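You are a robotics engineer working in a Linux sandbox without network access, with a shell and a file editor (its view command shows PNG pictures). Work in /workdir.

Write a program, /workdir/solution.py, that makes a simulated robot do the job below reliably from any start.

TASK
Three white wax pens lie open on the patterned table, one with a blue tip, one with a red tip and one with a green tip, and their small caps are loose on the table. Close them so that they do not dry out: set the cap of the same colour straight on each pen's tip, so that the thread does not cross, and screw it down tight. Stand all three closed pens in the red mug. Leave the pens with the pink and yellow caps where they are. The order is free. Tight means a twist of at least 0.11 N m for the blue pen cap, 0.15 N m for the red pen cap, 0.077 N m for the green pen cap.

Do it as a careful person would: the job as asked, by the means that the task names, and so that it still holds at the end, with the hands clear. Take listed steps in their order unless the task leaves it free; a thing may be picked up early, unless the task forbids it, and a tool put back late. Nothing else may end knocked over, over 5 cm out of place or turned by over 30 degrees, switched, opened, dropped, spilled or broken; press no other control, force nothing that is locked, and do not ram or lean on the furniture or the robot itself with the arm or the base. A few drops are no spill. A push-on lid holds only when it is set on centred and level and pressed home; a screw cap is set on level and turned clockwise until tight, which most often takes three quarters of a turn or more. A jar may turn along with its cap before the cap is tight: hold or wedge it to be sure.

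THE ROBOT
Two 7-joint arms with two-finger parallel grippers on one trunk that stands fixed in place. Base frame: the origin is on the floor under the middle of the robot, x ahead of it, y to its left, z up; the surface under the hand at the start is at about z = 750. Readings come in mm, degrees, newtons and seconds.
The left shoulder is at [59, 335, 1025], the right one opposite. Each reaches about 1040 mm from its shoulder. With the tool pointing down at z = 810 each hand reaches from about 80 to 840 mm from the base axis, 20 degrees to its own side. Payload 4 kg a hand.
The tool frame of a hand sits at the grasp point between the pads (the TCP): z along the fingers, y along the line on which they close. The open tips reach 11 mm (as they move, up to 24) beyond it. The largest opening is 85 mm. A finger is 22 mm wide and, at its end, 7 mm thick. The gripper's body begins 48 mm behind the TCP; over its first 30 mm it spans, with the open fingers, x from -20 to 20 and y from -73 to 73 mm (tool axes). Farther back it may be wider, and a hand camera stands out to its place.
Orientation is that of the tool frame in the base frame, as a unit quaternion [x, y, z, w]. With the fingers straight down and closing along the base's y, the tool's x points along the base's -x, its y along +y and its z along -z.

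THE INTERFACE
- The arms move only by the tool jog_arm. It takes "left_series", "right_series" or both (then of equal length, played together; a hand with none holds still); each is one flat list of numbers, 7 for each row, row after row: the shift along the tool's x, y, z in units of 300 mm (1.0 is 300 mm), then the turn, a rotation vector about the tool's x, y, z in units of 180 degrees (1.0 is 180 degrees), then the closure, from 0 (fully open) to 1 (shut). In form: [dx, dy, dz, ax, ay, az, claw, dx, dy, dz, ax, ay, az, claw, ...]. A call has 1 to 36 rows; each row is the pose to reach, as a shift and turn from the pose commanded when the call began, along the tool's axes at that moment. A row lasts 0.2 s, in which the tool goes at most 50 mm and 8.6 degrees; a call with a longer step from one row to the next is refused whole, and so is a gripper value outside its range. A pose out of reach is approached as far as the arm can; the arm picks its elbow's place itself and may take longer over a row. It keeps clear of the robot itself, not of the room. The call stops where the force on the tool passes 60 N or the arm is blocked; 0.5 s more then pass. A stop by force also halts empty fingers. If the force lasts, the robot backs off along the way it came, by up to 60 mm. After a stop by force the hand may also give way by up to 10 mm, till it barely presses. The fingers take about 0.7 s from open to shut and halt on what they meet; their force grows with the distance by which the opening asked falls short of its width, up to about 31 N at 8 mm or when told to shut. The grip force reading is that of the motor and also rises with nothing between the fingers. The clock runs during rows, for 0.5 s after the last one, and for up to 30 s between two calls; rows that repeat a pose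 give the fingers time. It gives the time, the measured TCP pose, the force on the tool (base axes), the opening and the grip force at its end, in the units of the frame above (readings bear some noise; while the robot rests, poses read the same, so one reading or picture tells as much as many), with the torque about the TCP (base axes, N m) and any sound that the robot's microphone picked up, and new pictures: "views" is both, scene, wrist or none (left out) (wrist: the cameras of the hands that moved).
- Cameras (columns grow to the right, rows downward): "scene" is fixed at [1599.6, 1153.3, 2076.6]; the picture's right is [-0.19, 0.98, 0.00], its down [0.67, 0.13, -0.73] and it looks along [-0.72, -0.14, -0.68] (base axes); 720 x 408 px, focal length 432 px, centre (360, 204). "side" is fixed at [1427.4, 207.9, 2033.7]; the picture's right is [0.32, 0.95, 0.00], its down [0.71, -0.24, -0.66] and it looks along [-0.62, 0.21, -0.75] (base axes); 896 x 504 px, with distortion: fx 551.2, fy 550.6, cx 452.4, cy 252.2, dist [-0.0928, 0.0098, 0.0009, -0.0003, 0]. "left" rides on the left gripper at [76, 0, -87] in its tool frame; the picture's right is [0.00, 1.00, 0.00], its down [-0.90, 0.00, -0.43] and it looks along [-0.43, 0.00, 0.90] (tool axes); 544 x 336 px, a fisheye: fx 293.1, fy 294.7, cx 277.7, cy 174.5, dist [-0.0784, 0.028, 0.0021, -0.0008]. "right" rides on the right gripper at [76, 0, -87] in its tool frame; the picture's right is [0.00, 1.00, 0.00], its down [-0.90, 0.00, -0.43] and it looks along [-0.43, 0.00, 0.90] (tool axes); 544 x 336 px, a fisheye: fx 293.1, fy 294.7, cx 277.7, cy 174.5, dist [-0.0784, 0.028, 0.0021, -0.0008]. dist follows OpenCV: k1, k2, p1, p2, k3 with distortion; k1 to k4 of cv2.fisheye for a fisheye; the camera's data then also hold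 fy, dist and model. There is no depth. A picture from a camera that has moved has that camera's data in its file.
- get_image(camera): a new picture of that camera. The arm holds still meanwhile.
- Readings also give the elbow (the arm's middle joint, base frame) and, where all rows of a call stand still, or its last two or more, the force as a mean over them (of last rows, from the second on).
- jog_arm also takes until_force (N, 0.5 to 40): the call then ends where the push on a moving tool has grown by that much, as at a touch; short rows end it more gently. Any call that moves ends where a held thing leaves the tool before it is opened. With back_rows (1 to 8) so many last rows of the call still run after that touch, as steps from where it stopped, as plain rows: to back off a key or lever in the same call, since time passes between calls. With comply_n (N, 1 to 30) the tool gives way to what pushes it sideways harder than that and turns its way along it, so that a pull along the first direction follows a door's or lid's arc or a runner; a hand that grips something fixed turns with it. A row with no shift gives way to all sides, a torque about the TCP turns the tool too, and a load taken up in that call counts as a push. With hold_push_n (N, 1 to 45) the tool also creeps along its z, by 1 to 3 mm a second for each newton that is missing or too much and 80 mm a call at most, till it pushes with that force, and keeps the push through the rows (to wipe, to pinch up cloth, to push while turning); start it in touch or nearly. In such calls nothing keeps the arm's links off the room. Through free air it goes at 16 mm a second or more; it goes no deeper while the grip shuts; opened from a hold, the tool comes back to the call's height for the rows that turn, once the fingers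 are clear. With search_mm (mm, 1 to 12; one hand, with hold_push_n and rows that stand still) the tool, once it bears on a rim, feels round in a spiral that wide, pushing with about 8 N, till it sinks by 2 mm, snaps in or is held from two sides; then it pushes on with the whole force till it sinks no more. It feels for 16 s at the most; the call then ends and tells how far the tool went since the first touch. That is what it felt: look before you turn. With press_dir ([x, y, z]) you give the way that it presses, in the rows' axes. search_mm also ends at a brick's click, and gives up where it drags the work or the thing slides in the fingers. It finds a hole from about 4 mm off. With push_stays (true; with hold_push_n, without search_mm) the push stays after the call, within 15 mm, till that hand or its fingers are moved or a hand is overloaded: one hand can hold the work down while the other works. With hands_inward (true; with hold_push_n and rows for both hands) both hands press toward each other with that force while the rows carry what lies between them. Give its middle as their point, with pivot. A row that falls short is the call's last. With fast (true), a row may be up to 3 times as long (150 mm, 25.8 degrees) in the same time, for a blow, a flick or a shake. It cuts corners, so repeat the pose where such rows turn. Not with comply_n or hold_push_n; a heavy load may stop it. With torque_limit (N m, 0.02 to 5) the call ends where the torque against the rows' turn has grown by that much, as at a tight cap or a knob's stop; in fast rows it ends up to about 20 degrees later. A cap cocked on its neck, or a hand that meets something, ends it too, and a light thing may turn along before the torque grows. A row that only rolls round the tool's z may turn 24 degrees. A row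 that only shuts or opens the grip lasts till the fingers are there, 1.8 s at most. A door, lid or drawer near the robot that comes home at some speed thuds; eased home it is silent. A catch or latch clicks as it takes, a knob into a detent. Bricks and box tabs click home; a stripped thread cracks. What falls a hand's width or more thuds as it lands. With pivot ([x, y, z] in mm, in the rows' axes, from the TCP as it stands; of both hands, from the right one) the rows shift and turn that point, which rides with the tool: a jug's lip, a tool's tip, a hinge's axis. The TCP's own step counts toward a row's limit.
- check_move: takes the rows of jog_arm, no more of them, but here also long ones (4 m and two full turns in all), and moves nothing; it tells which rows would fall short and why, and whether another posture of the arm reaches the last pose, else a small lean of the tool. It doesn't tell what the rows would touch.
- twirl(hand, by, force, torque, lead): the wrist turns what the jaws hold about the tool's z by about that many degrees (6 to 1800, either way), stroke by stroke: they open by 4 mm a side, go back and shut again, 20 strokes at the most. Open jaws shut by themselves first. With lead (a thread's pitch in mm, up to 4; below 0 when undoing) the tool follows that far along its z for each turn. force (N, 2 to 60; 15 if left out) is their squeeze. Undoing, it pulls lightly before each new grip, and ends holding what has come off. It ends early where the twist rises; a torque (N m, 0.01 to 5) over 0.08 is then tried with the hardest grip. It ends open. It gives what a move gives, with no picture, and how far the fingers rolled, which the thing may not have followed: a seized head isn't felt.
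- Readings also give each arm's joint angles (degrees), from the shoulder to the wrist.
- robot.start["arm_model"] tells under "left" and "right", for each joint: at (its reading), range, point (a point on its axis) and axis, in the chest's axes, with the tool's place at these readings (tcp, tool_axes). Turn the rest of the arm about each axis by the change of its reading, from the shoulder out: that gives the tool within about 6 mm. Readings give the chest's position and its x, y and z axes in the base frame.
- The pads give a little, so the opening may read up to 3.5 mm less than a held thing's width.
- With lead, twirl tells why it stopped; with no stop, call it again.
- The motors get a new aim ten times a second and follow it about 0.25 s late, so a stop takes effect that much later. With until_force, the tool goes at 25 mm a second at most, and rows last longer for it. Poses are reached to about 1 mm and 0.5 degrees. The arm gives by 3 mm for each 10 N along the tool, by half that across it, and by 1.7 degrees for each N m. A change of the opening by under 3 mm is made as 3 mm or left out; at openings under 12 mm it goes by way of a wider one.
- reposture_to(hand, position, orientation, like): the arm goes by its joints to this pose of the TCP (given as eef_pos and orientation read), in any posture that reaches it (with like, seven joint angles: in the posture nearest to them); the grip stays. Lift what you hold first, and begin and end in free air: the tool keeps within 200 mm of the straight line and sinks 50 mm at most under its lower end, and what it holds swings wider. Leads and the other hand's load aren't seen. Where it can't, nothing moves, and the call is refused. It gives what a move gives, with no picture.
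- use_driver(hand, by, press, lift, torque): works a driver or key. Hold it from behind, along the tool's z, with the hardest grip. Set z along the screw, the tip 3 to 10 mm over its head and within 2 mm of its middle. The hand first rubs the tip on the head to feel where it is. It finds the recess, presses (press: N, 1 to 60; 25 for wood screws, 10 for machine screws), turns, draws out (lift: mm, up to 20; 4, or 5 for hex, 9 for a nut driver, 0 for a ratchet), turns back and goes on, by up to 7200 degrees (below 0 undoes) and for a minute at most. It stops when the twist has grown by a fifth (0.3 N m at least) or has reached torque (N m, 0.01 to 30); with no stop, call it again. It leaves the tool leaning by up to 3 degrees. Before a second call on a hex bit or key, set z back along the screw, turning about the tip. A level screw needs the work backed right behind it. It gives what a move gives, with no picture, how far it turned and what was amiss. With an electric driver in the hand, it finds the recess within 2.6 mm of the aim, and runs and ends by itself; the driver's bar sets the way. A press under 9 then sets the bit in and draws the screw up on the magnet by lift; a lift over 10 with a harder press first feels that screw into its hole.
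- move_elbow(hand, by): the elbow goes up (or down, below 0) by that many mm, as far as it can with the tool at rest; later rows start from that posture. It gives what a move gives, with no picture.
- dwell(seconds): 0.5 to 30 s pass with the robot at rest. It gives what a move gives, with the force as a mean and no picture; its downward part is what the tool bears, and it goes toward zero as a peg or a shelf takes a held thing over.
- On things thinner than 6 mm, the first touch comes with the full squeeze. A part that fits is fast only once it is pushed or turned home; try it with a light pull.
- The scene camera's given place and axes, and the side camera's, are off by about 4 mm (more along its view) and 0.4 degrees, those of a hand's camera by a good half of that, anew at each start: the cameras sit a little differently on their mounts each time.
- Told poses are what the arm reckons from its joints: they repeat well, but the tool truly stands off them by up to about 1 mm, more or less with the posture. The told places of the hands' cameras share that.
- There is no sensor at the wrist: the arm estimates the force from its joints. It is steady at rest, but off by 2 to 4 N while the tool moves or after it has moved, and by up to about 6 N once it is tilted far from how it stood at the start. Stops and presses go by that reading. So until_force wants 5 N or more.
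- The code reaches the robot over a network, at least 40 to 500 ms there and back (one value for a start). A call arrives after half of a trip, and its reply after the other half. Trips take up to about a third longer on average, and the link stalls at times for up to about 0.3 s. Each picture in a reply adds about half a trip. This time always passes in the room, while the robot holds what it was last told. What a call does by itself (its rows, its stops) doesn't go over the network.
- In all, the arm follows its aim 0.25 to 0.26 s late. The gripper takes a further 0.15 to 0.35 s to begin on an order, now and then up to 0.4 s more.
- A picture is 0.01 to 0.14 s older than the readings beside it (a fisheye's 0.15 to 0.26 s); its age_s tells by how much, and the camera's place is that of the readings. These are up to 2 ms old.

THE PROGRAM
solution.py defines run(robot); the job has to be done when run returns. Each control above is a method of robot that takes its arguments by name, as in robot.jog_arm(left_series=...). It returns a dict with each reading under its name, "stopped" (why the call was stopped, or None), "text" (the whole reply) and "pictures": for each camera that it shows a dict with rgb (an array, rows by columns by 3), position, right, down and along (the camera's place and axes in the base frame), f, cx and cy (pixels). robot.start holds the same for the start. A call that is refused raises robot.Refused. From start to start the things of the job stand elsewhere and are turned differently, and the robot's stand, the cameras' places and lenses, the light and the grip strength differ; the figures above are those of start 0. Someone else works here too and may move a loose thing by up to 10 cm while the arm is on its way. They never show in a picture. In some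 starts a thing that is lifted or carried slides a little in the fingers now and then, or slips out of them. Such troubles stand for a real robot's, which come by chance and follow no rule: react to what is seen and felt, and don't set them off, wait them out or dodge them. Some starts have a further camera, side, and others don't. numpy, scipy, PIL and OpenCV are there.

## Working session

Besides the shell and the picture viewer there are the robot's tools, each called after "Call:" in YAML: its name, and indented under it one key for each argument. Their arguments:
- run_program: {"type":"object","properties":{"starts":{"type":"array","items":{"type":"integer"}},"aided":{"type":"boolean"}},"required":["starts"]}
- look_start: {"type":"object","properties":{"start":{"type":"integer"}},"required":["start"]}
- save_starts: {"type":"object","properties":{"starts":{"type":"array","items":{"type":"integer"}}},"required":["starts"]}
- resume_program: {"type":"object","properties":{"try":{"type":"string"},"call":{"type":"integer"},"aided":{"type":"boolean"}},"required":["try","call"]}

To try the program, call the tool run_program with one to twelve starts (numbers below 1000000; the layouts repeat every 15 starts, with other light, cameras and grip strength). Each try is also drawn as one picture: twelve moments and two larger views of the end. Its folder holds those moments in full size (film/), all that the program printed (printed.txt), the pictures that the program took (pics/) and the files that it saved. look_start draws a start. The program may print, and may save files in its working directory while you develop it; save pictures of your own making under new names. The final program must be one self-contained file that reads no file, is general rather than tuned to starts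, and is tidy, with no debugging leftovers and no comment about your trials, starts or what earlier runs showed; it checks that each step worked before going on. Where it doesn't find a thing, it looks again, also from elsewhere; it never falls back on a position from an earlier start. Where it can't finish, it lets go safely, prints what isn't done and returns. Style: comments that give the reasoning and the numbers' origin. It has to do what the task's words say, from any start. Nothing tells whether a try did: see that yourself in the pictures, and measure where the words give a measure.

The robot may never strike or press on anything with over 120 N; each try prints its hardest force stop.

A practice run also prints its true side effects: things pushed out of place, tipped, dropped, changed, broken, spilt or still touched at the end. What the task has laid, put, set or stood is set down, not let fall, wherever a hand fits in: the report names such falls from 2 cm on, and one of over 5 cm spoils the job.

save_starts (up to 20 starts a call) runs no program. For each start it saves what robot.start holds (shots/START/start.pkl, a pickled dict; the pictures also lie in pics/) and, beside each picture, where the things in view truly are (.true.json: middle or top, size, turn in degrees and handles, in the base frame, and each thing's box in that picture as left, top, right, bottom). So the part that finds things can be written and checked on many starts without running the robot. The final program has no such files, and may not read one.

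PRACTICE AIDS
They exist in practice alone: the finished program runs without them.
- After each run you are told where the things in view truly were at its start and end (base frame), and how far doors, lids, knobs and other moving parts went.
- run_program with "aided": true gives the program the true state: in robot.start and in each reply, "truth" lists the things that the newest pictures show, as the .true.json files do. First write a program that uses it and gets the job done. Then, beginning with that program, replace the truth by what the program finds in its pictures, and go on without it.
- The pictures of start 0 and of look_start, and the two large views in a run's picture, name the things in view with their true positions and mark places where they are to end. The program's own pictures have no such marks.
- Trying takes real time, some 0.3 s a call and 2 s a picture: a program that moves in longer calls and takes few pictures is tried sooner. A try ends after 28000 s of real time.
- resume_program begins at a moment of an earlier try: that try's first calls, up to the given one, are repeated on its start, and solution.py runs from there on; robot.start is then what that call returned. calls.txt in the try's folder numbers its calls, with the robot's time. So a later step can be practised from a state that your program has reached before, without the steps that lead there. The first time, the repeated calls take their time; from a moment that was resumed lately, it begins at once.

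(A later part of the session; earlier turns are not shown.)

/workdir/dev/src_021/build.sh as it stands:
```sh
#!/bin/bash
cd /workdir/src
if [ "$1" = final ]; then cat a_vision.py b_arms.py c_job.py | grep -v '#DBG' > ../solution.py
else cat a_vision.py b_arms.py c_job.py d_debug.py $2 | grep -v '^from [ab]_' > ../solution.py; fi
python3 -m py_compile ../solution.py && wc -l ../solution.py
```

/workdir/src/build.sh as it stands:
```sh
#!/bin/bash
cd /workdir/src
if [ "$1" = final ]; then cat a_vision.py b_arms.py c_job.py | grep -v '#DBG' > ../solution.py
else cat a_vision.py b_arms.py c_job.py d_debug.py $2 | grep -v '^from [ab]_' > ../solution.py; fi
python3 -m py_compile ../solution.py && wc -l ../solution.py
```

```bash
cd /workdir && src/build.sh final && wc solution.py && sed -n 1,520p solution.py
```

```text
1348 ../solution.py
 1348  8276 66028 solution.py
"""Close three wax pens with their caps and stand them in the red mug.

The left hand picks up a pen and holds it tip up.  The right hand picks up the
cap, sets it on under the eyes of both hand cameras and screws it tight.  The
left hand carries the closed pen into the mug's mouth, where the right one takes
it over and lowers it on to the floor.  What slips is looked for and picked up
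again, and what is held askew is put down and taken anew.

Lengths are in mm, angles in degrees.  A pose is a pair (position, axes), with
the frame's axes as the columns of a matrix.
"""
import itertools
from dataclasses import dataclass, replace

import cv2
import numpy as np
from scipy.ndimage import map_coordinates
from scipy.optimize import least_squares
from scipy.spatial.transform import Rotation

# ------------------------------------------------------------------ the things

# Twist that counts as tight (N m), from the task, in the order of work.  Red
# goes last, since a red cap is the hardest to tell from the red mug.
TIGHT = {'blue': 0.11, 'green': 0.077, 'red': 0.15}
TABLE = 750.0

# Sizes, measured in close-up pictures.  Lengths along a pen count from its
# flat rear end, along a cap from its mouth, along the mug from its foot.
RADIUS = 11.0           # of barrel, collar and cap alike
COLLAR = 80.0           # here the white barrel ends and the coloured head begins
NECK_TOP = 97.5         # a cap that is off centre comes to rest here
PEN_LENGTH = 111.0
CAP_LENGTH = 28.0
MOUTH_SEATED = 88.3     # the cap's mouth where the thread begins to take
MOUTH_TIGHT = 86.3      # and where it ends, half a turn later
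CLOSED_LENGTH = MOUTH_TIGHT + CAP_LENGTH
MUG_RADIUS, MUG_INSIDE, MUG_HEIGHT = 39.0, 36.0, 95.0
RIM, FLOOR = TABLE + MUG_HEIGHT, TABLE + 7.0    # heights in the mug
PEN_TOPS = FLOOR + CLOSED_LENGTH
MUG = 'red', 'mug'      # things go by colour and kind

# The coloured part of each thing, as convex pieces of rings (length, radius).
SHAPES = {
    'open pen': [[(COLLAR, 11.1), (83.3, 11.1), (85.8, 8.4)],
                 [(83, 8.55), (93, 8.55), (96.5, 7.2), (98.2, 4)],
                 [(95, 4.7), (102.5, 3), (105.3, 1.35)],
                 [(103, 1.35), (110.8, 1.35)]],
    'closed pen': [[(COLLAR, 11.1), (83.3, 11.1)],
                   [(83, 10.65), (MOUTH_TIGHT + 27, 10.65), (MOUTH_TIGHT + 27.6, 10)]],
    'cap': [[(0, 10.65), (27, 10.65), (27.6, 10)]],
    'mug': [[(MUG_HEIGHT, 38), (90, MUG_RADIUS), (3, 37)]],
}
BARREL = [(4, RADIUS - 1), (COLLAR - 4, RADIUS - 1)]

TIPS = 23.5             # shut on a pen, the fingers end this far beyond the TCP
UP = np.array([0.0, 0.0, 1.0])


def unit(vector):
    return np.asarray(vector, float) / np.linalg.norm(vector)


def heading(azimuth):
    return np.array([np.cos(np.radians(azimuth)), np.sin(np.radians(azimuth)), 0.0])


def turn(vector):
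    """The matrix of a rotation vector in degrees."""
    return cv2.Rodrigues(np.radians(np.asarray(vector, float)))[0]


def frame(x, z):
    """Axes with this z, and with x as near to the given one as can be."""
    z = unit(z)
    y = unit(np.cross(z, x))
    return np.column_stack([np.cross(y, z), y, z])


def angle(a, b):
    return np.degrees(np.arctan2(np.linalg.norm(np.cross(a, b)), np.dot(a, b)))


def apart(a, b):
    """Distance as seen from above."""
    return np.linalg.norm(np.asarray(a)[..., :2] - np.asarray(b)[..., :2], axis=-1)


CIRCLE = np.array([heading(azimuth) for azimuth in range(0, 360, 10)])


@dataclass(eq=False)
class Thing:
    """A body of revolution: the point its lengths count from, and its axis."""
    kind: str
    colour: str
    base: np.ndarray
    axis: np.ndarray
    match: float = 0.0

    def at(self, length):
        return self.base + length * self.axis

    def points(self, rings=None):
        """Points all round these rings (length, radius), or round the whole coloured part."""
        rings = rings or sum(SHAPES[self.kind], [])
        circle = CIRCLE @ frame(np.eye(3)[abs(self.axis).argmin()], self.axis).T
        return np.vstack([self.at(length) + radius * circle for length, radius in rings])

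    def out_of(self, pose):
        return replace(self, base=pose[0] + pose[1] @ self.base, axis=pose[1] @ self.axis)

    def into(self, pose):
        return replace(self, base=(self.base - pose[0]) @ pose[1], axis=self.axis @ pose[1])

    def flipped(self):
        return replace(self, base=self.at(self.length), axis=-self.axis)

    @property
    def length(self):
        return CAP_LENGTH if self.kind == 'cap' else CLOSED_LENGTH

    @property
    def middle(self):
        return self.at(self.length / 2)

    @property
    def lying(self):
        return abs(self.axis[2]) < 0.5

    @property
    def key(self):
        return self.colour, self.kind

    def __str__(self):
        return f'the {self.colour} {self.kind}'


# ---------------------------------------------------------------------- seeing

class Camera:
    """A hand's fisheye camera, set up from its picture at the start."""

    # Edges of a fully open finger pad in the tool frame: from, to, and the way
    # to the brighter side.  The first three bound the pad's light grey flank,
    # the last two its dark face.
    PAD_EDGES = [((11, 44.15, -24), (11, 44.15, 6), (0, 1, 0)),
                 ((11, 49.45, -24), (11, 49.45, -2), (0, -1, 0)),
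                 ((11, 44.5, -26.25), (11, 49.2, -26.25), (0, 0, 1)),
                 ((-10.1, 42.5, -22), (-10.1, 42.5, 7), (0, -1, 0)),
                 ((-8, 42.75, 11), (8, 42.75, 11), (0, -1, 0))]

    def __init__(self, picture, pose):
        self.focal = np.array([picture['f'], picture['fy']])
        self.centre = np.array([picture['cx'], picture['cy']]) - 0.5
        self.angles = np.linspace(0, 1.5, 600)
        self.radii = self.angles * np.polyval([*picture['dist'][::-1], 1], self.angles ** 2)
        self.place = (np.asarray(picture['position']) - pose[0]) @ pose[1]
        self.axes = pose[1].T @ frame(picture['right'], picture['along'])
        rgb = np.asarray(picture['rgb'], np.float32)
        self.place += self.mount_error(rgb)
        # Half of the cloth is white, so the brightest quarter of the picture is.
        least = rgb.min(axis=2)
        self.white = np.median(rgb[least >= np.percentile(least, 75)], axis=0)
        # White may be overexposed; the cloth's teal, whose blue is 0.97 of its green, is not.
        red, green, blue = cv2.split(rgb / self.white)
        teal = (red < 0.7 * green) & (green > 0.3)
        if teal.mean() > 0.05:
            self.white[2] *= np.median(blue[teal] / green[teal]) / 0.97

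    def pixels(self, local):
        """Pixels of points that are given in the camera's axes."""
        off_axis = np.linalg.norm(local[..., :2], axis=-1, keepdims=True) + 1e-9
        radius = np.interp(np.arctan2(off_axis, local[..., 2:]), self.angles, self.radii)
        return self.centre + self.focal * radius * local[..., :2] / off_axis

    def rays(self, pixels):
        flat = (pixels - self.centre) / self.focal
        radius = np.linalg.norm(flat, axis=-1, keepdims=True) + 1e-9
        off_axis = np.interp(radius, self.radii, self.angles)
        return np.concatenate([flat / radius * np.sin(off_axis), np.cos(off_axis)], axis=-1)

    def mount_error(self, rgb):
        """How far the camera sits from its told place, judged by the fingers.

        The told place is some 2 mm off on each axis, while a cap has to be
        centred to within 1 mm.  Ever finer grids look for the shift that lays
        the pads' edges on steps in brightness.
        """
        points = np.vstack([np.linspace(a, b, 12) for a, b, _ in self.PAD_EDGES])
        brighter = np.repeat([side for _, _, side in self.PAD_EDGES], 12, axis=0)
        points, brighter = (np.vstack([one, one * [1, -1, 1]]) for one in (points, brighter))
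        shift = np.zeros(3)
        for step, count, blur in ((1.0, 9, 2.0), (0.3, 5, 1.0), (0.08, 5, 0.8)):
            light = cv2.GaussianBlur(np.log(rgb.max(axis=2) + 10), (0, 0), blur)
            grid = shift + step * np.array(list(itertools.product(range(-count, count + 1), repeat=3)))
            contrast = 0
            for side in (1, -1):
                beside = points + side * 0.55 * blur * brighter
                at = self.pixels((beside - self.place - grid[:, None]) @ self.axes)
                contrast += side * map_coordinates(light, [at[..., 1], at[..., 0]], order=1, mode='nearest')
            shift = grid[np.tanh(contrast / 0.7).sum(axis=1).argmax()]
        return shift


class View:
    """One picture of a hand's camera, and the tool's pose when it was taken."""

    def __init__(self, camera, picture, pose):
        self.camera, self.pose = camera, pose
        self.eye = pose[0] + pose[1] @ camera.place
        self.axes = pose[1] @ camera.axes
        raw = cv2.GaussianBlur(np.asarray(picture['rgb'], np.float32), (0, 0), 0.7)
        self.rgb = rgb = raw / camera.white
        red, green, blue = cv2.split(rgb)
        blue[raw[..., 2] > 245] *= 1.25     # the lit top of a blue thing may be overexposed
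        self.light = rgb.max(axis=2)
        scale = self.light + 0.08       # keeps the grain of black parts colourless
        self.white = (self.light - rgb.min(axis=2)) / scale < 0.22
        # Green equals blue in both colours of the cloth, white and teal, so
        # their difference shows the green and the blue things alone.  Each
        # tint is scaled to about 1 on the plastic; a second term shuts out
        # yellow, deep blue and orange.
        self.tints = {
            'green': np.minimum(green - blue, green - red) / scale / 0.28,
            'blue': np.minimum(blue - green, green - red) / scale / 0.17,
            'red': (red - np.maximum(green, blue) - abs(green - blue)) / scale / 0.5,
        }
        self.teal = ((green - red) / scale > 0.3) & (abs(0.97 * green - blue) / scale < 0.05)

    def pixels(self, points):
        return self.camera.pixels((points - self.eye) @ self.axes)

    def on_level(self, pixels, height):
        """Where the rays of these pixels meet a level plane."""
        rays = self.camera.rays(pixels) @ self.axes.T
        return self.eye + rays * (height - self.eye[2]) / np.minimum(rays[..., 2:], -0.01)

    def remoteness(self, spot):
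        """The distance at which a look straight down would show the table as coarsely."""
        return np.sum((self.eye - spot) ** 2) / max(self.eye[2] - spot[2], 1.0)

    def outlines(self, colour):
        """The outlines of all patches of this colour of 50 pixels or more.

        Each point is moved across the outline to where the colour changes
        fastest.  Points with no clear change are left out: there the patch is
        only a glow that the plastic throws on a finger.
        """
        traced, _ = cv2.findContours(np.uint8(self.tints[colour] > 0.5), cv2.RETR_EXTERNAL, cv2.CHAIN_APPROX_NONE)
        across = np.arange(-2.5, 3.0, 0.5)
        outlines = []
        for line in (line[:, 0].astype(float) for line in traced if cv2.contourArea(line) > 50):
            along = np.roll(line, 2, axis=0) - np.roll(line, -2, axis=0)
            normals = along[:, ::-1] * [1, -1] / (np.linalg.norm(along, axis=1, keepdims=True) + 1e-9)
            samples = np.float32(line[:, None] + across[:, None] * normals[:, None])
            changes = np.diff(cv2.remap(self.rgb, samples, None, cv2.INTER_LINEAR,
                                        borderMode=cv2.BORDER_REPLICATE), axis=1)
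            whole = changes.sum(axis=1)
            weights = np.maximum((changes * whole[:, None]).sum(axis=2), 1e-6) ** 3
            shifts = weights @ (across[1:] - 0.25) / weights.sum(axis=1)
            clear = np.linalg.norm(whole, axis=1) > 0.13
            if clear.sum() >= 15:
                outlines.append((line + shifts[:, None] * normals)[clear])
        return outlines

    def hull(self, points):
        """The convex polygon that these points span in the picture."""
        corners = self.pixels(points)
        return corners[cv2.convexHull(np.float32(corners), returnPoints=False)[:, 0]]

    def outside(self, points, pixels):
        """How far each pixel lies outside that polygon (inside: below 0)."""
        corners = self.hull(points)
        sides = np.roll(corners, -1, axis=0) - corners
        normals = sides[:, ::-1] * [1, -1] / (np.linalg.norm(sides, axis=1, keepdims=True) + 1e-9)
        return (pixels @ normals.T - (corners * normals).sum(axis=1)).max(axis=1)

    def area(self, points):
        """That polygon as a mask."""
        return cv2.fillConvexPoly(np.zeros(self.light.shape, np.uint8), np.int32(self.hull(points).round()), 1) > 0

    def mean(self, image, points):
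        """The mean of an image over that polygon."""
        values = image[self.area(points)]
        return values.sum() / max(len(values), 1)

    def whiteness(self, pen):
        """The white share of a barrel, as far as the head leaves it in sight."""
        values = self.white[self.area(pen.points(BARREL)) & ~self.area(pen.points())]
        return values.sum() / max(len(values), 1)

    def beyond(self, thing, pixels):
        """How far each pixel lies outside the thing's coloured part."""
        pieces = SHAPES[thing.kind]
        distance = np.min([self.outside(thing.points(rings), pixels) for rings in pieces], axis=0)
        # The first ring of a pen or mug bounds something white, the barrel or
        # the inside, which hides the colour when it faces the camera.
        first, second = (thing.at(length) for length, _ in pieces[0][:2])
        if thing.kind != 'cap' and (self.eye - first) @ (first - second) > 0:
            distance = np.maximum(distance, -self.outside(thing.points(pieces[0][:1]), pixels))
        return distance

    def clutter(self, pen):
        """How many pixels of a pen's colour show beside its head, from things further off."""
        near = self.area(pen.points([(COLLAR, 17), (NECK_TOP + 8, 17)])) & (self.tints[pen.colour] > 0.5)
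        near &= ~self.area(pen.points([(0, RADIUS), (COLLAR, RADIUS)]))
        return np.sum(self.beyond(pen, np.argwhere(near)[:, ::-1]) > 4)

    def facing(self, cap):
        """From 1 where a cap's top faces the camera to -1 where its mouth does."""
        return unit(self.eye - cap.middle) @ cap.axis

    def oriented(self, cap):
        """The cap the right way round, going by the end that faces the camera.

        The mouth has under 0.45 of the brightness of the lit plastic, the top over 0.55.
        """
        cap = cap if self.facing(cap) > 0 else cap.flipped()
        lit = np.percentile([0, *self.light[self.area(cap.points())]], 85)
        return cap if self.mean(self.light, cap.points([(CAP_LENGTH, 6)])) >= 0.5 * lit else cap.flipped()

    def match(self, thing):
        """Up to 1: the colour fills the thing's shape and ends there, and a barrel is white."""
        corners = self.hull(thing.points())
        size = np.array(self.light.shape[::-1])
        if (corners < -3).any() or (corners > size + 2).any():
            return 0.0
        low, high = np.clip([corners.min(axis=0) - 5, corners.max(axis=0) + 6], 0, size).astype(int)
        box = np.mgrid[low[0]:high[0], low[1]:high[1]].reshape(2, -1).T
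        distance = self.beyond(thing, box)
        if thing.kind == 'cap' and self.facing(thing) < 0:      # too dark in its mouth to show a colour
            distance[self.outside(thing.points([(0, RADIUS - 2)]), box) < 0] = 0
        tint = self.tints[thing.colour][box[:, 1], box[:, 0]]
        inside, around = tint[distance < -0.5], tint[(distance > 0.5) & (distance < 3)]
        if min(len(inside), len(around)) < 30:
            return 0.0
        # A strong tint spreads further in the blur, so it is taken to end where it has halved.
        match = np.mean(inside > 0.5) - np.mean(around > 0.5 * max(1.0, np.median(inside)))
        if thing.kind.endswith('pen'):      # coloured print takes up to a tenth of a barrel
            match -= max(0.0, 0.9 - self.whiteness(thing))
        return match


def fit(misses, guess, doubt, scales):
    """The parameters, within about `doubt` of the guess, that make the misses small.

    Misses (pixels) far over the scale count for little, so an outline may run
    along a finger or another thing for part of its way.
    """
    guess, doubt = np.asarray(guess, float), np.asarray(doubt, float)

    def costs(change, scale):
        miss = misses(guess + change * doubt) / scale
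        return np.append(miss / np.sqrt(1 + miss ** 2), change)

    change = np.zeros(len(guess))
    for scale in scales:
        change = least_squares(costs, change, args=(scale,), ftol=1e-4, max_nfev=25).x
    return guess + change * doubt


def fit_on_table(view, outline, kind, colour, lying):
    """The thing of this kind, lying or standing, that best explains an outline."""
    # The middle of the coloured part, along the axis.
    middle = {'open pen': 89, 'closed pen': 97, 'cap': 14, 'mug': 35}[kind]
    height = TABLE + (RADIUS if lying else middle)
    outline = outline[::1 + len(outline) // 120]

    def placed(x, y, azimuth):
        axis = heading(azimuth) if lying else UP
        return Thing(kind, colour, np.array([x, y, height]) - middle * axis, axis)

    def roughness(guess):
        thing = placed(*guess)
        barrel = view.whiteness(thing) if kind.endswith('pen') else 0
        return np.log(np.minimum(abs(view.beyond(thing, outline)), 5).mean()) - 3 * barrel

    x, y, _ = view.on_level(outline.mean(axis=0), height)
    shifts = range(-42, 43, 6) if kind == 'mug' else [0]        # a handle draws the outline's middle aside
    guesses = [(x + dx, y + dy, azimuth) for dx in shifts for dy in shifts for azimuth in range(0, 1 + 359 * lying, 15)]
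    things = [placed(*fit(lambda values: view.beyond(placed(*values), outline), guess, (30, 30, 30), (4, 1.5)))
              for guess in sorted(guesses, key=roughness)[:4]]
    things = [view.oriented(thing) if kind == 'cap' else thing for thing in things]
    return max((replace(thing, match=view.match(thing)) for thing in things), key=lambda thing: thing.match)


def things_in(view, colour, kinds, known=()):
    """Each patch of this colour as the thing on the table that it matches best."""
    def likelihood(thing):
        # Seen at a slant, a cap has much the same outline standing and lying.
        # Then it is taken to stand, unless it is known to lie there.
        lies = any(old.key == thing.key and old.lying and apart(old.middle, thing.middle) < 15 for old in known)
        unsure = thing.kind == 'cap' and angle(view.eye - thing.middle, UP) > 30
        return thing.match - 0.12 * (unsure and thing.lying != lies)

    things = []
    for outline in view.outlines(colour):
        spot = view.on_level(outline.mean(axis=0), TABLE + RADIUS)
        if view.remoteness(spot) > 910:     # 3 mm of table to a pixel
            continue
        # In square mm, a head shows about 350, a cap 400 to 700, the mug thousands.
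        # The mug's opening takes a bite out of its patch, unlike that of a round knob.
        area, whole = (cv2.contourArea(line) * (np.linalg.norm(spot - view.eye) / view.camera.focal[0]) ** 2
                       for line in (np.float32(outline), cv2.convexHull(np.float32(outline))))
        fits = [fit_on_table(view, outline, kind, colour, lying)
                for kind in kinds if (1500 < area < 0.94 * whole if kind == 'mug' else 180 < area < 4000)
                for lying in ((False,) if kind == 'mug' else (False, True))]
        if fits:
            things.append(max(fits, key=likelihood))
    return things


def caps_in(view, mug):
    """By colour, where the caps of the pens in a mug are."""
    caps = {}
    for colour, tint in view.tints.items():
        broad = cv2.morphologyEx(np.uint8(tint > 0.5), cv2.MORPH_OPEN, np.ones((7, 7)))   # unlike the mug's lip
        pixels = np.argwhere(broad)[:, ::-1]
        inside, above = (apart(view.on_level(pixels, height), mug.base) < MUG_INSIDE - 3 for height in (RIM, PEN_TOPS))
        if inside.sum() > 100:      # a sixth of a cap
            caps[colour] = view.on_level(pixels[inside | above].mean(axis=0), (FLOOR + COLLAR + PEN_TOPS) / 2)
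    return caps


def gripped(thing):
    """The thing, in the tool frame, as the closing fingers leave it: midway between them."""
    return replace(thing, base=thing.base * [1, 0, 1], axis=unit(thing.axis * [1, 0, 1]))


# By how much a thing may have shifted along, and turned about, the tool's axes:
# between shut fingers it can only slide in their plane.
HELD = (4, 0.5, 3, 0.5, 2.5, 0.5)
LOOSE = (3, 3, 3, 4, 4, 4)


def fit_held(views, loads):
    """Where the things are that the hands have between their fingers.

    `loads` has, by side: the tool's pose, the thing in the tool frame as last
    known, and HELD or LOOSE.  The result has the things in their tool frames,
    and the left arm's error in position as against the right one's.  A camera
    that sees both things fixes how they stand to each other across its view,
    whatever the arms' errors are.
    """
    def placed(values):
        things = {}
        for (side, (_, thing, _)), change in zip(loads.items(), values[5:].reshape(-1, 6)):
            length = CAP_LENGTH / 2 if thing.kind == 'cap' else MOUTH_SEATED
            axis = turn(change[3:]) @ thing.axis
            things[side] = replace(thing, base=thing.at(length) + change[:3] - length * axis, axis=axis)
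        return things

    def seen_from(viewer, values):
        errors = {'left': values[:3], 'right': 0}
        return [thing.out_of((loads[side][0][0] + errors[side] - errors[viewer], loads[side][0][1]))
                for side, thing in placed(values).items()]

    def beyond(viewer, values, pixels):
        # Blur makes a camera's outlines a fraction of a pixel too fat or too lean.
        fat = values[3 if viewer == 'left' else 4]
        return np.min([views[viewer].beyond(thing, pixels) for thing in seen_from(viewer, values)], axis=0) - fat

    def misses(values):
        # Neighbouring points of an outline share their error, so only every third one counts.
        return np.concatenate([np.maximum(beyond(viewer, values, pixels[::3]), least[::3])
                               for viewer, (pixels, least) in outlines.items()])

    doubt = np.concatenate([(1.5, 1.5, 1.5, 0.3, 0.3), *(doubt for _, _, doubt in loads.values())])
    guess = np.zeros(len(doubt))
    outlines = {}
    for viewer, view in views.items():
        pixels = np.vstack([np.zeros((0, 2)), *view.outlines(loads[viewer][1].colour)])
        pixels = pixels[beyond(viewer, guess, pixels) < 40]
        at_finger = np.zeros(len(pixels), bool)
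        if 'right' in loads and loads['right'][2] is HELD:
            position, axes = loads['right'][0]
            for side in (1, -1):
                finger = np.array(list(itertools.product((-12, 12), (10 * side, 18 * side), (-14, TIPS + 4))))
                at_finger |= view.outside(position + finger @ axes.T, pixels) < 0
        # The right camera sees the cap's glow on the pads beside it.  For the
        # left one a finger hides part of the cap, which may reach further there.
        if viewer == 'right':
            pixels, at_finger = pixels[~at_finger], at_finger[~at_finger]
        outlines[viewer] = pixels, np.where(at_finger, -0.5, -np.inf)
    values = fit(misses, guess, doubt, (8, 3, 1))
    things = placed(values)
    for index, thing in enumerate(things.values()):     # the share of it that shows its colour
        thing.match = max(view.mean(view.tints[thing.colour] > 0.5,
                                    seen_from(viewer, values)[index].points(SHAPES[thing.kind][:2][-1]))
                          for viewer, view in views.items())
    return things, values[:3]


# ---------------------------------------------------------------------- moving

OPEN = 40.0             # opening for an approach: 9 mm to spare on each side


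class Trouble(Exception):
    """A step did not work out; the job goes on from what the hands still hold."""


def alike(one, other, mm, degrees):
    """Whether two poses differ by less than this."""
    return (np.linalg.norm(one[0] - other[0]) < mm
            and np.trace(one[1].T @ other[1]) > 1 + 2 * np.cos(np.radians(degrees)))


class Arm:
    """One arm with its gripper and camera."""

    WRIST = 310.0       # from the TCP back to the wrist's centre, by the arm model
    REACH = 712.0       # from shoulder to wrist; the stretched arm spans 735

    def __init__(self, rig, side):
        self.rig, self.side = rig, side
        self.sign = 1 if side == 'left' else -1
        self.model = {key: np.array(value, float) for key, value in rig.readings['arm_model'][side].items()}
        self.chest = np.array(rig.readings['chest position']), np.array(rig.readings['chest axes']).T
```

```bash
cd /workdir && sed -n 520,920p solution.py
```

```text
        self.chest = np.array(rig.readings['chest position']), np.array(rig.readings['chest axes']).T
        self.shoulder = self.chest[0] + self.chest[1] @ self.model['point'][1]
        self.camera = Camera(rig.readings['pictures'][side], self.pose)
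        self.claw = 0.0
        self.load = None        # the held thing, in the tool frame

    @property
    def pose(self):
        readings = self.rig.readings
        return (np.array(readings[self.side + '_eef_pos'], float),
                Rotation.from_quat(readings[self.side + '_orientation']).as_matrix())

    @property
    def joints(self):
        return np.array(self.rig.readings[self.side + '_joint angles'], float)

    @property
    def opening(self):
        return self.rig.readings[self.side + '_opening']

    @property
    def level(self):
        return angle(self.pose[1][:, 0], UP) < 5

    def wrist(self, position, axes):
        return position - self.WRIST * axes[:, 2]

    def reaches(self, position, axes, slack=0.0):
        """Whether the arm spans a pose, with the wrist ahead of the trunk or above it."""
        wrist = self.wrist(position, axes)
        return (300 - slack < np.linalg.norm(wrist - self.shoulder) < self.REACH + slack
                and max(wrist[0] - 270, wrist[2] - 1150) > -slack)

    def strain(self, position, axes):
        """A cost, to be weighed against degrees of lean, for bending the elbow by well over a right angle."""
        return 0.1 * max(0.0, 500 - np.linalg.norm(self.wrist(position, axes) - self.shoulder))

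    def tool_at(self, joints):
        """The tool's pose at these joint angles."""
        shift, axes = self.chest
        for point, axis, change in zip(self.model['point'], self.model['axis'], joints - self.model['at']):
            turned = axes @ turn(axis * change)
            shift, axes = shift + (axes - turned) @ point, turned
        return shift + axes @ self.model['tcp'], axes @ self.model['tool_axes'].T

    def posture(self, position, axes):
        """Joint angles for a pose: elbow up and a little out, no joint near its end."""
        low, high = self.model['range'].T.copy()
        low[[1, 5]] = -20       # of two mirrored shoulders or wrists, always the same one

        def costs(joints):
            at, turned = self.tool_at(joints)
            cramped = np.maximum(0, np.maximum(low + 22 - joints, joints - high + 22))
            return np.concatenate([at - position, 200 * (turned - axes).ravel(),
                                   0.2 * cramped, [0.05 * (joints[2] + 25)]])

        solutions = [least_squares(costs, [0, 45, -25, 80, 10, 60, roll], max_nfev=60) for roll in (-110, 0, 110)]
        return min(solutions, key=lambda one: one.cost + 0.01 * abs(one.x[6] - self.joints[6])).x

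    def swing(self, position, axes):
        """Go through free air to a pose, in a posture that leaves room for the next moves."""
        reply = self.rig.call('reposture_to', hand=self.side, position=[float(value) for value in position],
                              orientation=Rotation.from_matrix(axes).as_quat().tolist(),
                              like=self.posture(position, axes).tolist())
        if not alike(self.pose, (position, axes), 15, 8):
            raise Trouble(f'the {self.side} arm did not arrive: {reply["stopped"]}')

    def follow(self, poses, **options):
        """Pass through these poses, a row each.  Tells whether a touch ended the move."""
        start, axes = self.pose
        rows = [[*(position - start) @ axes / 300, *Rotation.from_matrix(axes.T @ turned).as_rotvec() / np.pi]
                for position, turned in poses]
        return self.play(rows, **options)

    def play(self, rows, **options):
        # The arm lags by 0.25 s and a picture by as much again, so the last row is held.
        series = [float(value) for row in rows + 2 * rows[-1:] for value in (*row, self.claw)]
        stopped = self.rig.call('jog_arm', **{self.side + '_series': series}, **options)['stopped']
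        if stopped and 'until_force' not in options:
            raise Trouble(f'the {self.side} arm was stopped: {stopped}')
        return bool(stopped)

    def line(self, position, axes=None, step=35, **options):
        """Go straight to a pose, by `step` mm and 8 degrees a row at most."""
        elbow = self.rig.readings[self.side + '_elbow'][2]
        if elbow < TABLE + 170:     # the arm picks its elbow's place with no regard for the table
            self.rig.call('move_elbow', hand=self.side, by=TABLE + 250 - elbow)
        start, now = self.pose
        rotation = np.degrees(Rotation.from_matrix(now.T @ (now if axes is None else axes)).as_rotvec())
        count = min(34, 1 + int(max(np.linalg.norm(position - start) / step, np.linalg.norm(rotation) / 8)))
        return self.follow([(start + share * (position - start), now @ turn(share * rotation))
                            for share in np.arange(1, count + 1) / count], **options)

    def rise(self, height):
        position, axes = self.pose
        if position[2] < height - 5:
            # Straight up where the reach allows, else back along the fingers.
            way = UP if self.reaches(position + (height - position[2]) * UP, axes) else -axes[:, 2]
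            self.line(position + (height - position[2]) * way / max(way[2], 0.6))

    def open(self, width):
        self.load, self.claw = None, 1 - width / 85
        if abs(self.opening - width) > 2:
            self.play([[0] * 6])

    def grip(self, thing):
        """Shut the fingers on a thing, which is given in the base frame."""
        self.claw = 1.0
        self.play([[0] * 6])
        if abs(self.opening - 2 * RADIUS) > 2.5:
            width = self.opening
            self.open(OPEN)
            raise Trouble(f'the fingers shut to {width:.0f} mm, not on {thing}')
        self.load = gripped(thing.into(self.pose))

    def view(self):
        return View(self.camera, self.rig.call('get_image', camera=self.side)['pictures'][self.side], self.pose)


class Rig:
    """The robot: its two arms, and its newest readings."""

    def __init__(self, robot):
        self.robot, self.readings = robot, dict(robot.start)
        self.left, self.right = Arm(self, 'left'), Arm(self, 'right')
        self.last_known = {}        # by (colour, kind): where to begin looking for a thing

    def call(self, tool, **arguments):
        try:
            reply = getattr(self.robot, tool)(**arguments)
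        except self.robot.Refused as refusal:
            raise Trouble(f'{tool} was refused: {refusal}') from refusal
        self.readings.update(reply)
        lost = []
        for arm in (self.left, self.right):
            if arm.load and arm.opening < RADIUS:
                self.last_known[arm.load.key] = arm.pose[0]
                lost.append(f'{arm.load} slipped out of the {arm.side} hand')
                arm.load = None
        if lost:
            raise Trouble(' and '.join(lost))
        return reply


# -------------------------------------------------------------------- planning

# Heights of the TCP.
LOW = 865.0             # a load is carried no higher than it needs to be
TRAVEL = 945.0          # the tips pass 50 mm over the pens in the mug
LOOKOUT = 1010.0        # for searching; a pen that hangs from the hand passes 20 mm over them

MIDDLE = np.array([480.0, 60.0, 880.0])     # where both arms work at ease
LEVEL = frame(UP, heading(265))             # the left hand holding a pen tip up: fingers to the right
BARREL_GRIP = 42.0      # from here the left camera sees the pen up to 20 mm past its tip
CAP_GRIP = 33.0         # tool z of a held cap's mouth: its last 10 mm stay in sight

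# The hand as balls (x, y, z, radius) in the tool frame, from the robot's
# description: fingers at the approach opening, knuckles, body, wrist, camera.
HAND = np.array([(x, side * y, z, radius) for side in (1, -1) for x, y, z, radius in (
    (6, 23, 17, 6), (-6, 23, 17, 6), (0, 24, 0, 12), (0, 32, -25, 16), (0, 50, -60, 20), (0, 0, -65, 22),
    (0, 0, -110, 42), (0, 0, -170, 45), (0, 0, -240, 48), (0, 0, -310, 50), (78, 8, -96, 24))], float)


def down(azimuth, pitch=0.0, roll=0.0):
    """Fingers down with the tool's x at this azimuth, then leant toward it and across it."""
    return frame(heading(azimuth), -UP) @ turn([roll, 0, 0]) @ turn([0, pitch, 0])


def azimuth_of(vector):
    return np.degrees(np.arctan2(vector[1], vector[0]))


def at_height(spot, height):
    return np.array([spot[0], spot[1], height])


def cheapest(options):
    """The rest of that tuple whose first item, its cost, is least."""
    return min(options, key=lambda option: option[0])[1:]


def posts(thing):
    """A thing as upright cylinders (x, y, top, radius)."""
    if thing.kind == 'mug':
        return [(*thing.base[:2], PEN_TOPS, MUG_RADIUS)]
    return [(*(thing.at(along) + RADIUS * UP), RADIUS + 2) for along in np.linspace(RADIUS, thing.length - RADIUS, 7)]


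def hand(positions, axes):
    """The hand's balls in the base frame, at each of these positions."""
    return np.vstack([np.column_stack([position + HAND[:, :3] @ axes.T, HAND[:, 3]]) for position in positions])


def room(balls, obstacles):
    """The narrowest gap between any of these balls and any of these posts, up to 50 mm."""
    balls, obstacles = np.array(balls), np.reshape(obstacles, (-1, 4))
    beside = apart(balls[:, None], obstacles) - obstacles[:, 3]
    above = balls[:, None, 2] - obstacles[:, 2]
    return (np.hypot(np.maximum(beside, 0), np.maximum(above, 0)) - balls[:, 3:]).min(initial=50.0)


def approach(pose):
    """Positions on the way to a pose near the table, from the travel height down."""
    position, axes = pose
    return np.linspace(at_height(position - 170 * axes[:, 2], TRAVEL), position, 12)


def crowding(pose, obstacles):
    """A cost, to be weighed against degrees of lean, for coming near other things."""
    gap = room(hand(approach(pose), pose[1]), obstacles)
    return 0.3 * max(0.0, 40 - gap) + 15 * max(0.0, 6 - gap)


def grasps(thing):
    """Ways to take a thing from the table across its axis, as (cost in degrees of lean, tool pose)."""
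    cap = thing.kind == 'cap'
    if thing.lying:
        azimuth = azimuth_of(thing.axis)
        ways = itertools.product((azimuth, azimuth + 180), range(-30, 31, 15) if cap else range(-40, 41, 8),
                                 (0, 7, -7, 14, -14), [CAP_LENGTH / 2] if cap else [BARREL_GRIP, 14, 70])
    else:
        ways = itertools.product(range(0, 360, 15), (0, 30, 60), [0], [CAP_LENGTH / 2 if cap else 65])
    for azimuth, pitch, roll, length in ways:
        axes = down(azimuth, pitch, roll)
        # The tips go past the axis by 4.5 mm, or on a lying thing till their
        # lowest corner (8 mm along x, 18 along y) is 3 mm over the table.
        lean = abs(axes[2])
        past = (RADIUS - 3 - 8 * lean[0] - 18 * lean[1]) / lean[2] if thing.lying else 4.5
        depth = CAP_GRIP - length if cap and not thing.lying and not pitch else TIPS - past
        from_behind = not cap and axes[:, 0] @ thing.axis < -0.5      # the barrel then hides much of the head
        if past > 2.5:
            yield abs(pitch) + 2 * abs(roll) + 8 * from_behind, (thing.at(length) - depth * axes[:, 2], axes)


def well_held(side, load):
    """Whether a load sits so that the other hand has room and both cameras see the neck."""
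    if load.kind == 'cap':
        return (side == 'right' and angle(load.axis, -UP) < 12
                and abs(load.base[0]) < 8 and TIPS + 4 < load.base[2] < TIPS + 20)
    return side == 'left' and angle(load.axis, [1, 0, 0]) < 14 and abs(load.at(BARREL_GRIP)[0]) < 14


def setting_down(load):
    """How to put a load down: the put-downs that it needs in all, the hand's pitch, and whether it will stand.

    A cap is wanted on its mouth and a pen on its side.  The hand clears the
    table at pitches from -40 to 40, and to 68 at a standing thing, so each
    put-down can bring a thing a quarter turn nearer to that.
    """
    slant = np.degrees(np.arctan2(load.axis[2], load.axis[0]))
    counts = {90: 1, 0: 2, 180: 2, -90: 3} if load.kind == 'cap' else {0: 1, 180: 1, 90: 2, -90: 3}
    options = []
    for elevation, count in counts.items():
        pitch, standing = (slant + elevation + 180) % 360 - 180, abs(elevation) == 90
        excess = max(0.0, -41 - pitch, pitch - (68 if standing else 41))
        options.append((count + 3 * excess, count, pitch, standing))
    return cheapest(options)


def cap_in_hand(colour, pitch=0.0):
    """An upright cap as the right hand should have it at this pitch, in the tool frame."""
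    axis = UP @ down(0, pitch)
    return Thing('cap', colour, np.array([0, 0, CAP_GRIP - 19]) - 19 * axis, axis)


# --------------------------------------------------------------------- the job

class Job(Rig):

    def __init__(self, robot):
        super().__init__(robot)
        self.seen = {}          # by (colour, kind): the things known to be on the table
        self.mistakes = []      # things that a closer look did not bear out
        self.bumps = []         # poses that have not worked
        self.stage = dict.fromkeys(TIGHT, 'open')       # then 'capped', 'tight', 'in the mug'
        self.twirls = 0         # tries to tighten a cap since it was set on
        for arm in (self.left, self.right):
            self.take_in(View(arm.camera, robot.start['pictures'][arm.side], arm.pose))

    # Finding things

    def take_in(self, view):
        """Note what a view shows on the table, and return that by (colour, kind)."""
        found = {}
        held = [arm.load.key for arm in (self.left, self.right) if arm.load]
        kinds = {'open': ['open pen', 'cap'], 'capped': ['closed pen'], 'tight': ['closed pen'], 'in the mug': []}
        things = [thing for colour, stage in self.stage.items()
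                  for thing in things_in(view, colour, kinds[stage] + ['mug'] * (colour == 'red'), self.seen.values())
                  if thing.key not in held]
        for thing in sorted(things, key=lambda thing: (thing.key != MUG, -thing.match)):
            key, old = thing.key, self.seen.get(thing.key)
            thing.match -= self.doubt(view, thing)
            if thing.kind == 'cap' and abs(view.facing(thing)) < 0.6:
                # Seen from the side, both ends look alike.  The guess is put to
                # the test on the approach, which faces the end taken for the top.
                likely = old.axis if old and old.lying == thing.lying else self.right.shoulder - thing.base
                thing = thing if thing.axis @ likely > 0 else thing.flipped()
            # Handle and gloss spoil a mug's match; at its known place it needs even less.
            if thing.match < (0.8 if key != MUG else 0.6 if old and apart(old.base, thing.base) < 20 else 0.75):
                if thing.match > 0.55:
                    self.last_known.setdefault(key, thing.base)
            # Near its old place it is the same thing, perhaps moved; else the better match wins.
            elif not old or thing.match > old.match or key not in found and apart(old.base, thing.base) < 150:
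                found[key] = self.seen[key] = thing
        return found

    def doubt(self, view, thing):
        """By how much a match counts less: from afar, after a mistake, in the mug or at its handle."""
        doubt = 0.07 * max(0.0, view.remoteness(thing.base) - 520) / 400
        doubt += 0.04 * sum(wrong.key == thing.key and apart(wrong.base, thing.base) < 30 for wrong in self.mistakes)
        if MUG in self.seen and thing.key != MUG:
            patch = view.pixels(thing.points().mean(axis=0))
            doubt += apart(view.on_level(patch, RIM + 10), self.seen[MUG].base) < MUG_RADIUS
            if thing.colour == 'red':
                doubt += 0.12 * (apart(view.on_level(patch, TABLE + 70), self.seen[MUG].base) < 80)
        return doubt

    def find(self, colour, kind):
        """A thing where it was last seen; else search the table from above, likely places first."""
        key = colour, kind
        # What has never shown is likely to be beyond the near half, which the resting hands overlook.
        likely = self.last_known.get(key, MIDDLE + [200, 0, 0])
        spots = itertools.product((380, 520, 660), (0, 160, -160, 340, -340))
        for count, spot in enumerate(sorted(spots, key=lambda spot: apart(spot, likely))):
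            if key in self.seen:
                break
            arm = self.left if not self.left.load and spot[1] >= 0 else self.right
            # Changing headings take the fingers, and the mug, out of the line of sight.
            azimuth = 180 + arm.sign * (15, 60)[count % 2]
            poses = [(at_height(spot, LOOKOUT), turn(lean * unit(np.cross(at_height(spot, 0) - arm.shoulder, UP)))
                      @ down(azimuth)) for lean in (0, 15, 30)]
            pose = next((pose for pose in poses if arm.reaches(*pose)), None)
            if pose and not (self.left.load and spot[1] > 200):
                self.travel(arm, pose)
                if not arm.load:
                    arm.open(85)
                self.take_in(arm.view())
        if key not in self.seen:
            raise Trouble(f'the {colour} {kind} is nowhere to be seen')
        return self.seen[key]

    def confirm(self, thing, view):
        """The thing as a new view shows it: someone may have moved it."""
        if thing.key not in self.take_in(view):
            del self.seen[thing.key]
            self.last_known[thing.key] = thing.base
            self.mistakes.append(thing)
            raise Trouble(f'{thing} is not where it was seen')
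        return self.seen[thing.key]

    def obstacles(self, but=None):
        return [post for thing in self.seen.values() if thing is not but for post in posts(thing)]

    # Getting about

    def rest(self, arm, out=330.0):
        """Take an empty hand up and out to its own side, where it overlooks the near table."""
        pose = np.array([390.0, arm.sign * out, LOOKOUT]), down(180 + arm.sign * 10)
        if not alike(arm.pose, pose, 20, 10):
            arm.rise(TRAVEL)
            arm.swing(*pose)

    def travel(self, arm, pose):
        """Swing to a pose, or as far above it as the things on the table demand; the other hand gives way."""
        position, axes = pose
        if alike(arm.pose, pose, 3, 2):
            return
        other = self.right if arm is self.left else self.left
        reached = [position, arm.wrist(*pose)] + [arm.pose[0]] * (not other.load)
        out = max(other.sign * point[1] for point in reached) + 230     # two cameras' reach, and 30
        if other.sign * other.pose[0][1] < out - 10:
            if other.load:
                other.line(other.pose[0] * [1, 0, 1] + [0, other.sign * min(out, 480), 0])
            else:
                self.rest(other, max(out, 330))
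        height = LOOKOUT if self.hangs(arm) else TRAVEL
        # A swing that tilts the hand sags on its way.  A pen stands out from the fingers by 72 mm at the most.
        if arm.load and height == TRAVEL and MUG in self.seen and angle(arm.pose[1][2], axes[2]) < 20:
            if apart(np.linspace(arm.pose[0], position), self.seen[MUG].base).min() > MUG_RADIUS + 80:
                height = LOW
        arm.rise(height)
        arm.swing(at_height(position, max(position[2], height)), axes)

    # Picking up and putting down

    @staticmethod
    def hangs(arm):
        """Whether the hand has a closed pen by its cap."""
        return bool(arm.load) and arm.load.base[2] > 100

    @staticmethod
    def ready(arm, colour):
        """Whether the hand holds its part of this pen well, as far as is known."""
        return bool(arm.load) and arm.load.colour == colour and arm.load.match > 0 and well_held(arm.side, arm.load)

    def awkwardness(self, arm, pose, obstacles):
        bumps = sum(alike(bump, pose, 35, 12) for bump in self.bumps)
        return 40 * bumps + crowding(pose, obstacles) + arm.strain(*pose)

    def choose_grasp(self, thing, looks):
        """The arm and the pose to take a thing with, and whether that hand is already on the way.
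```

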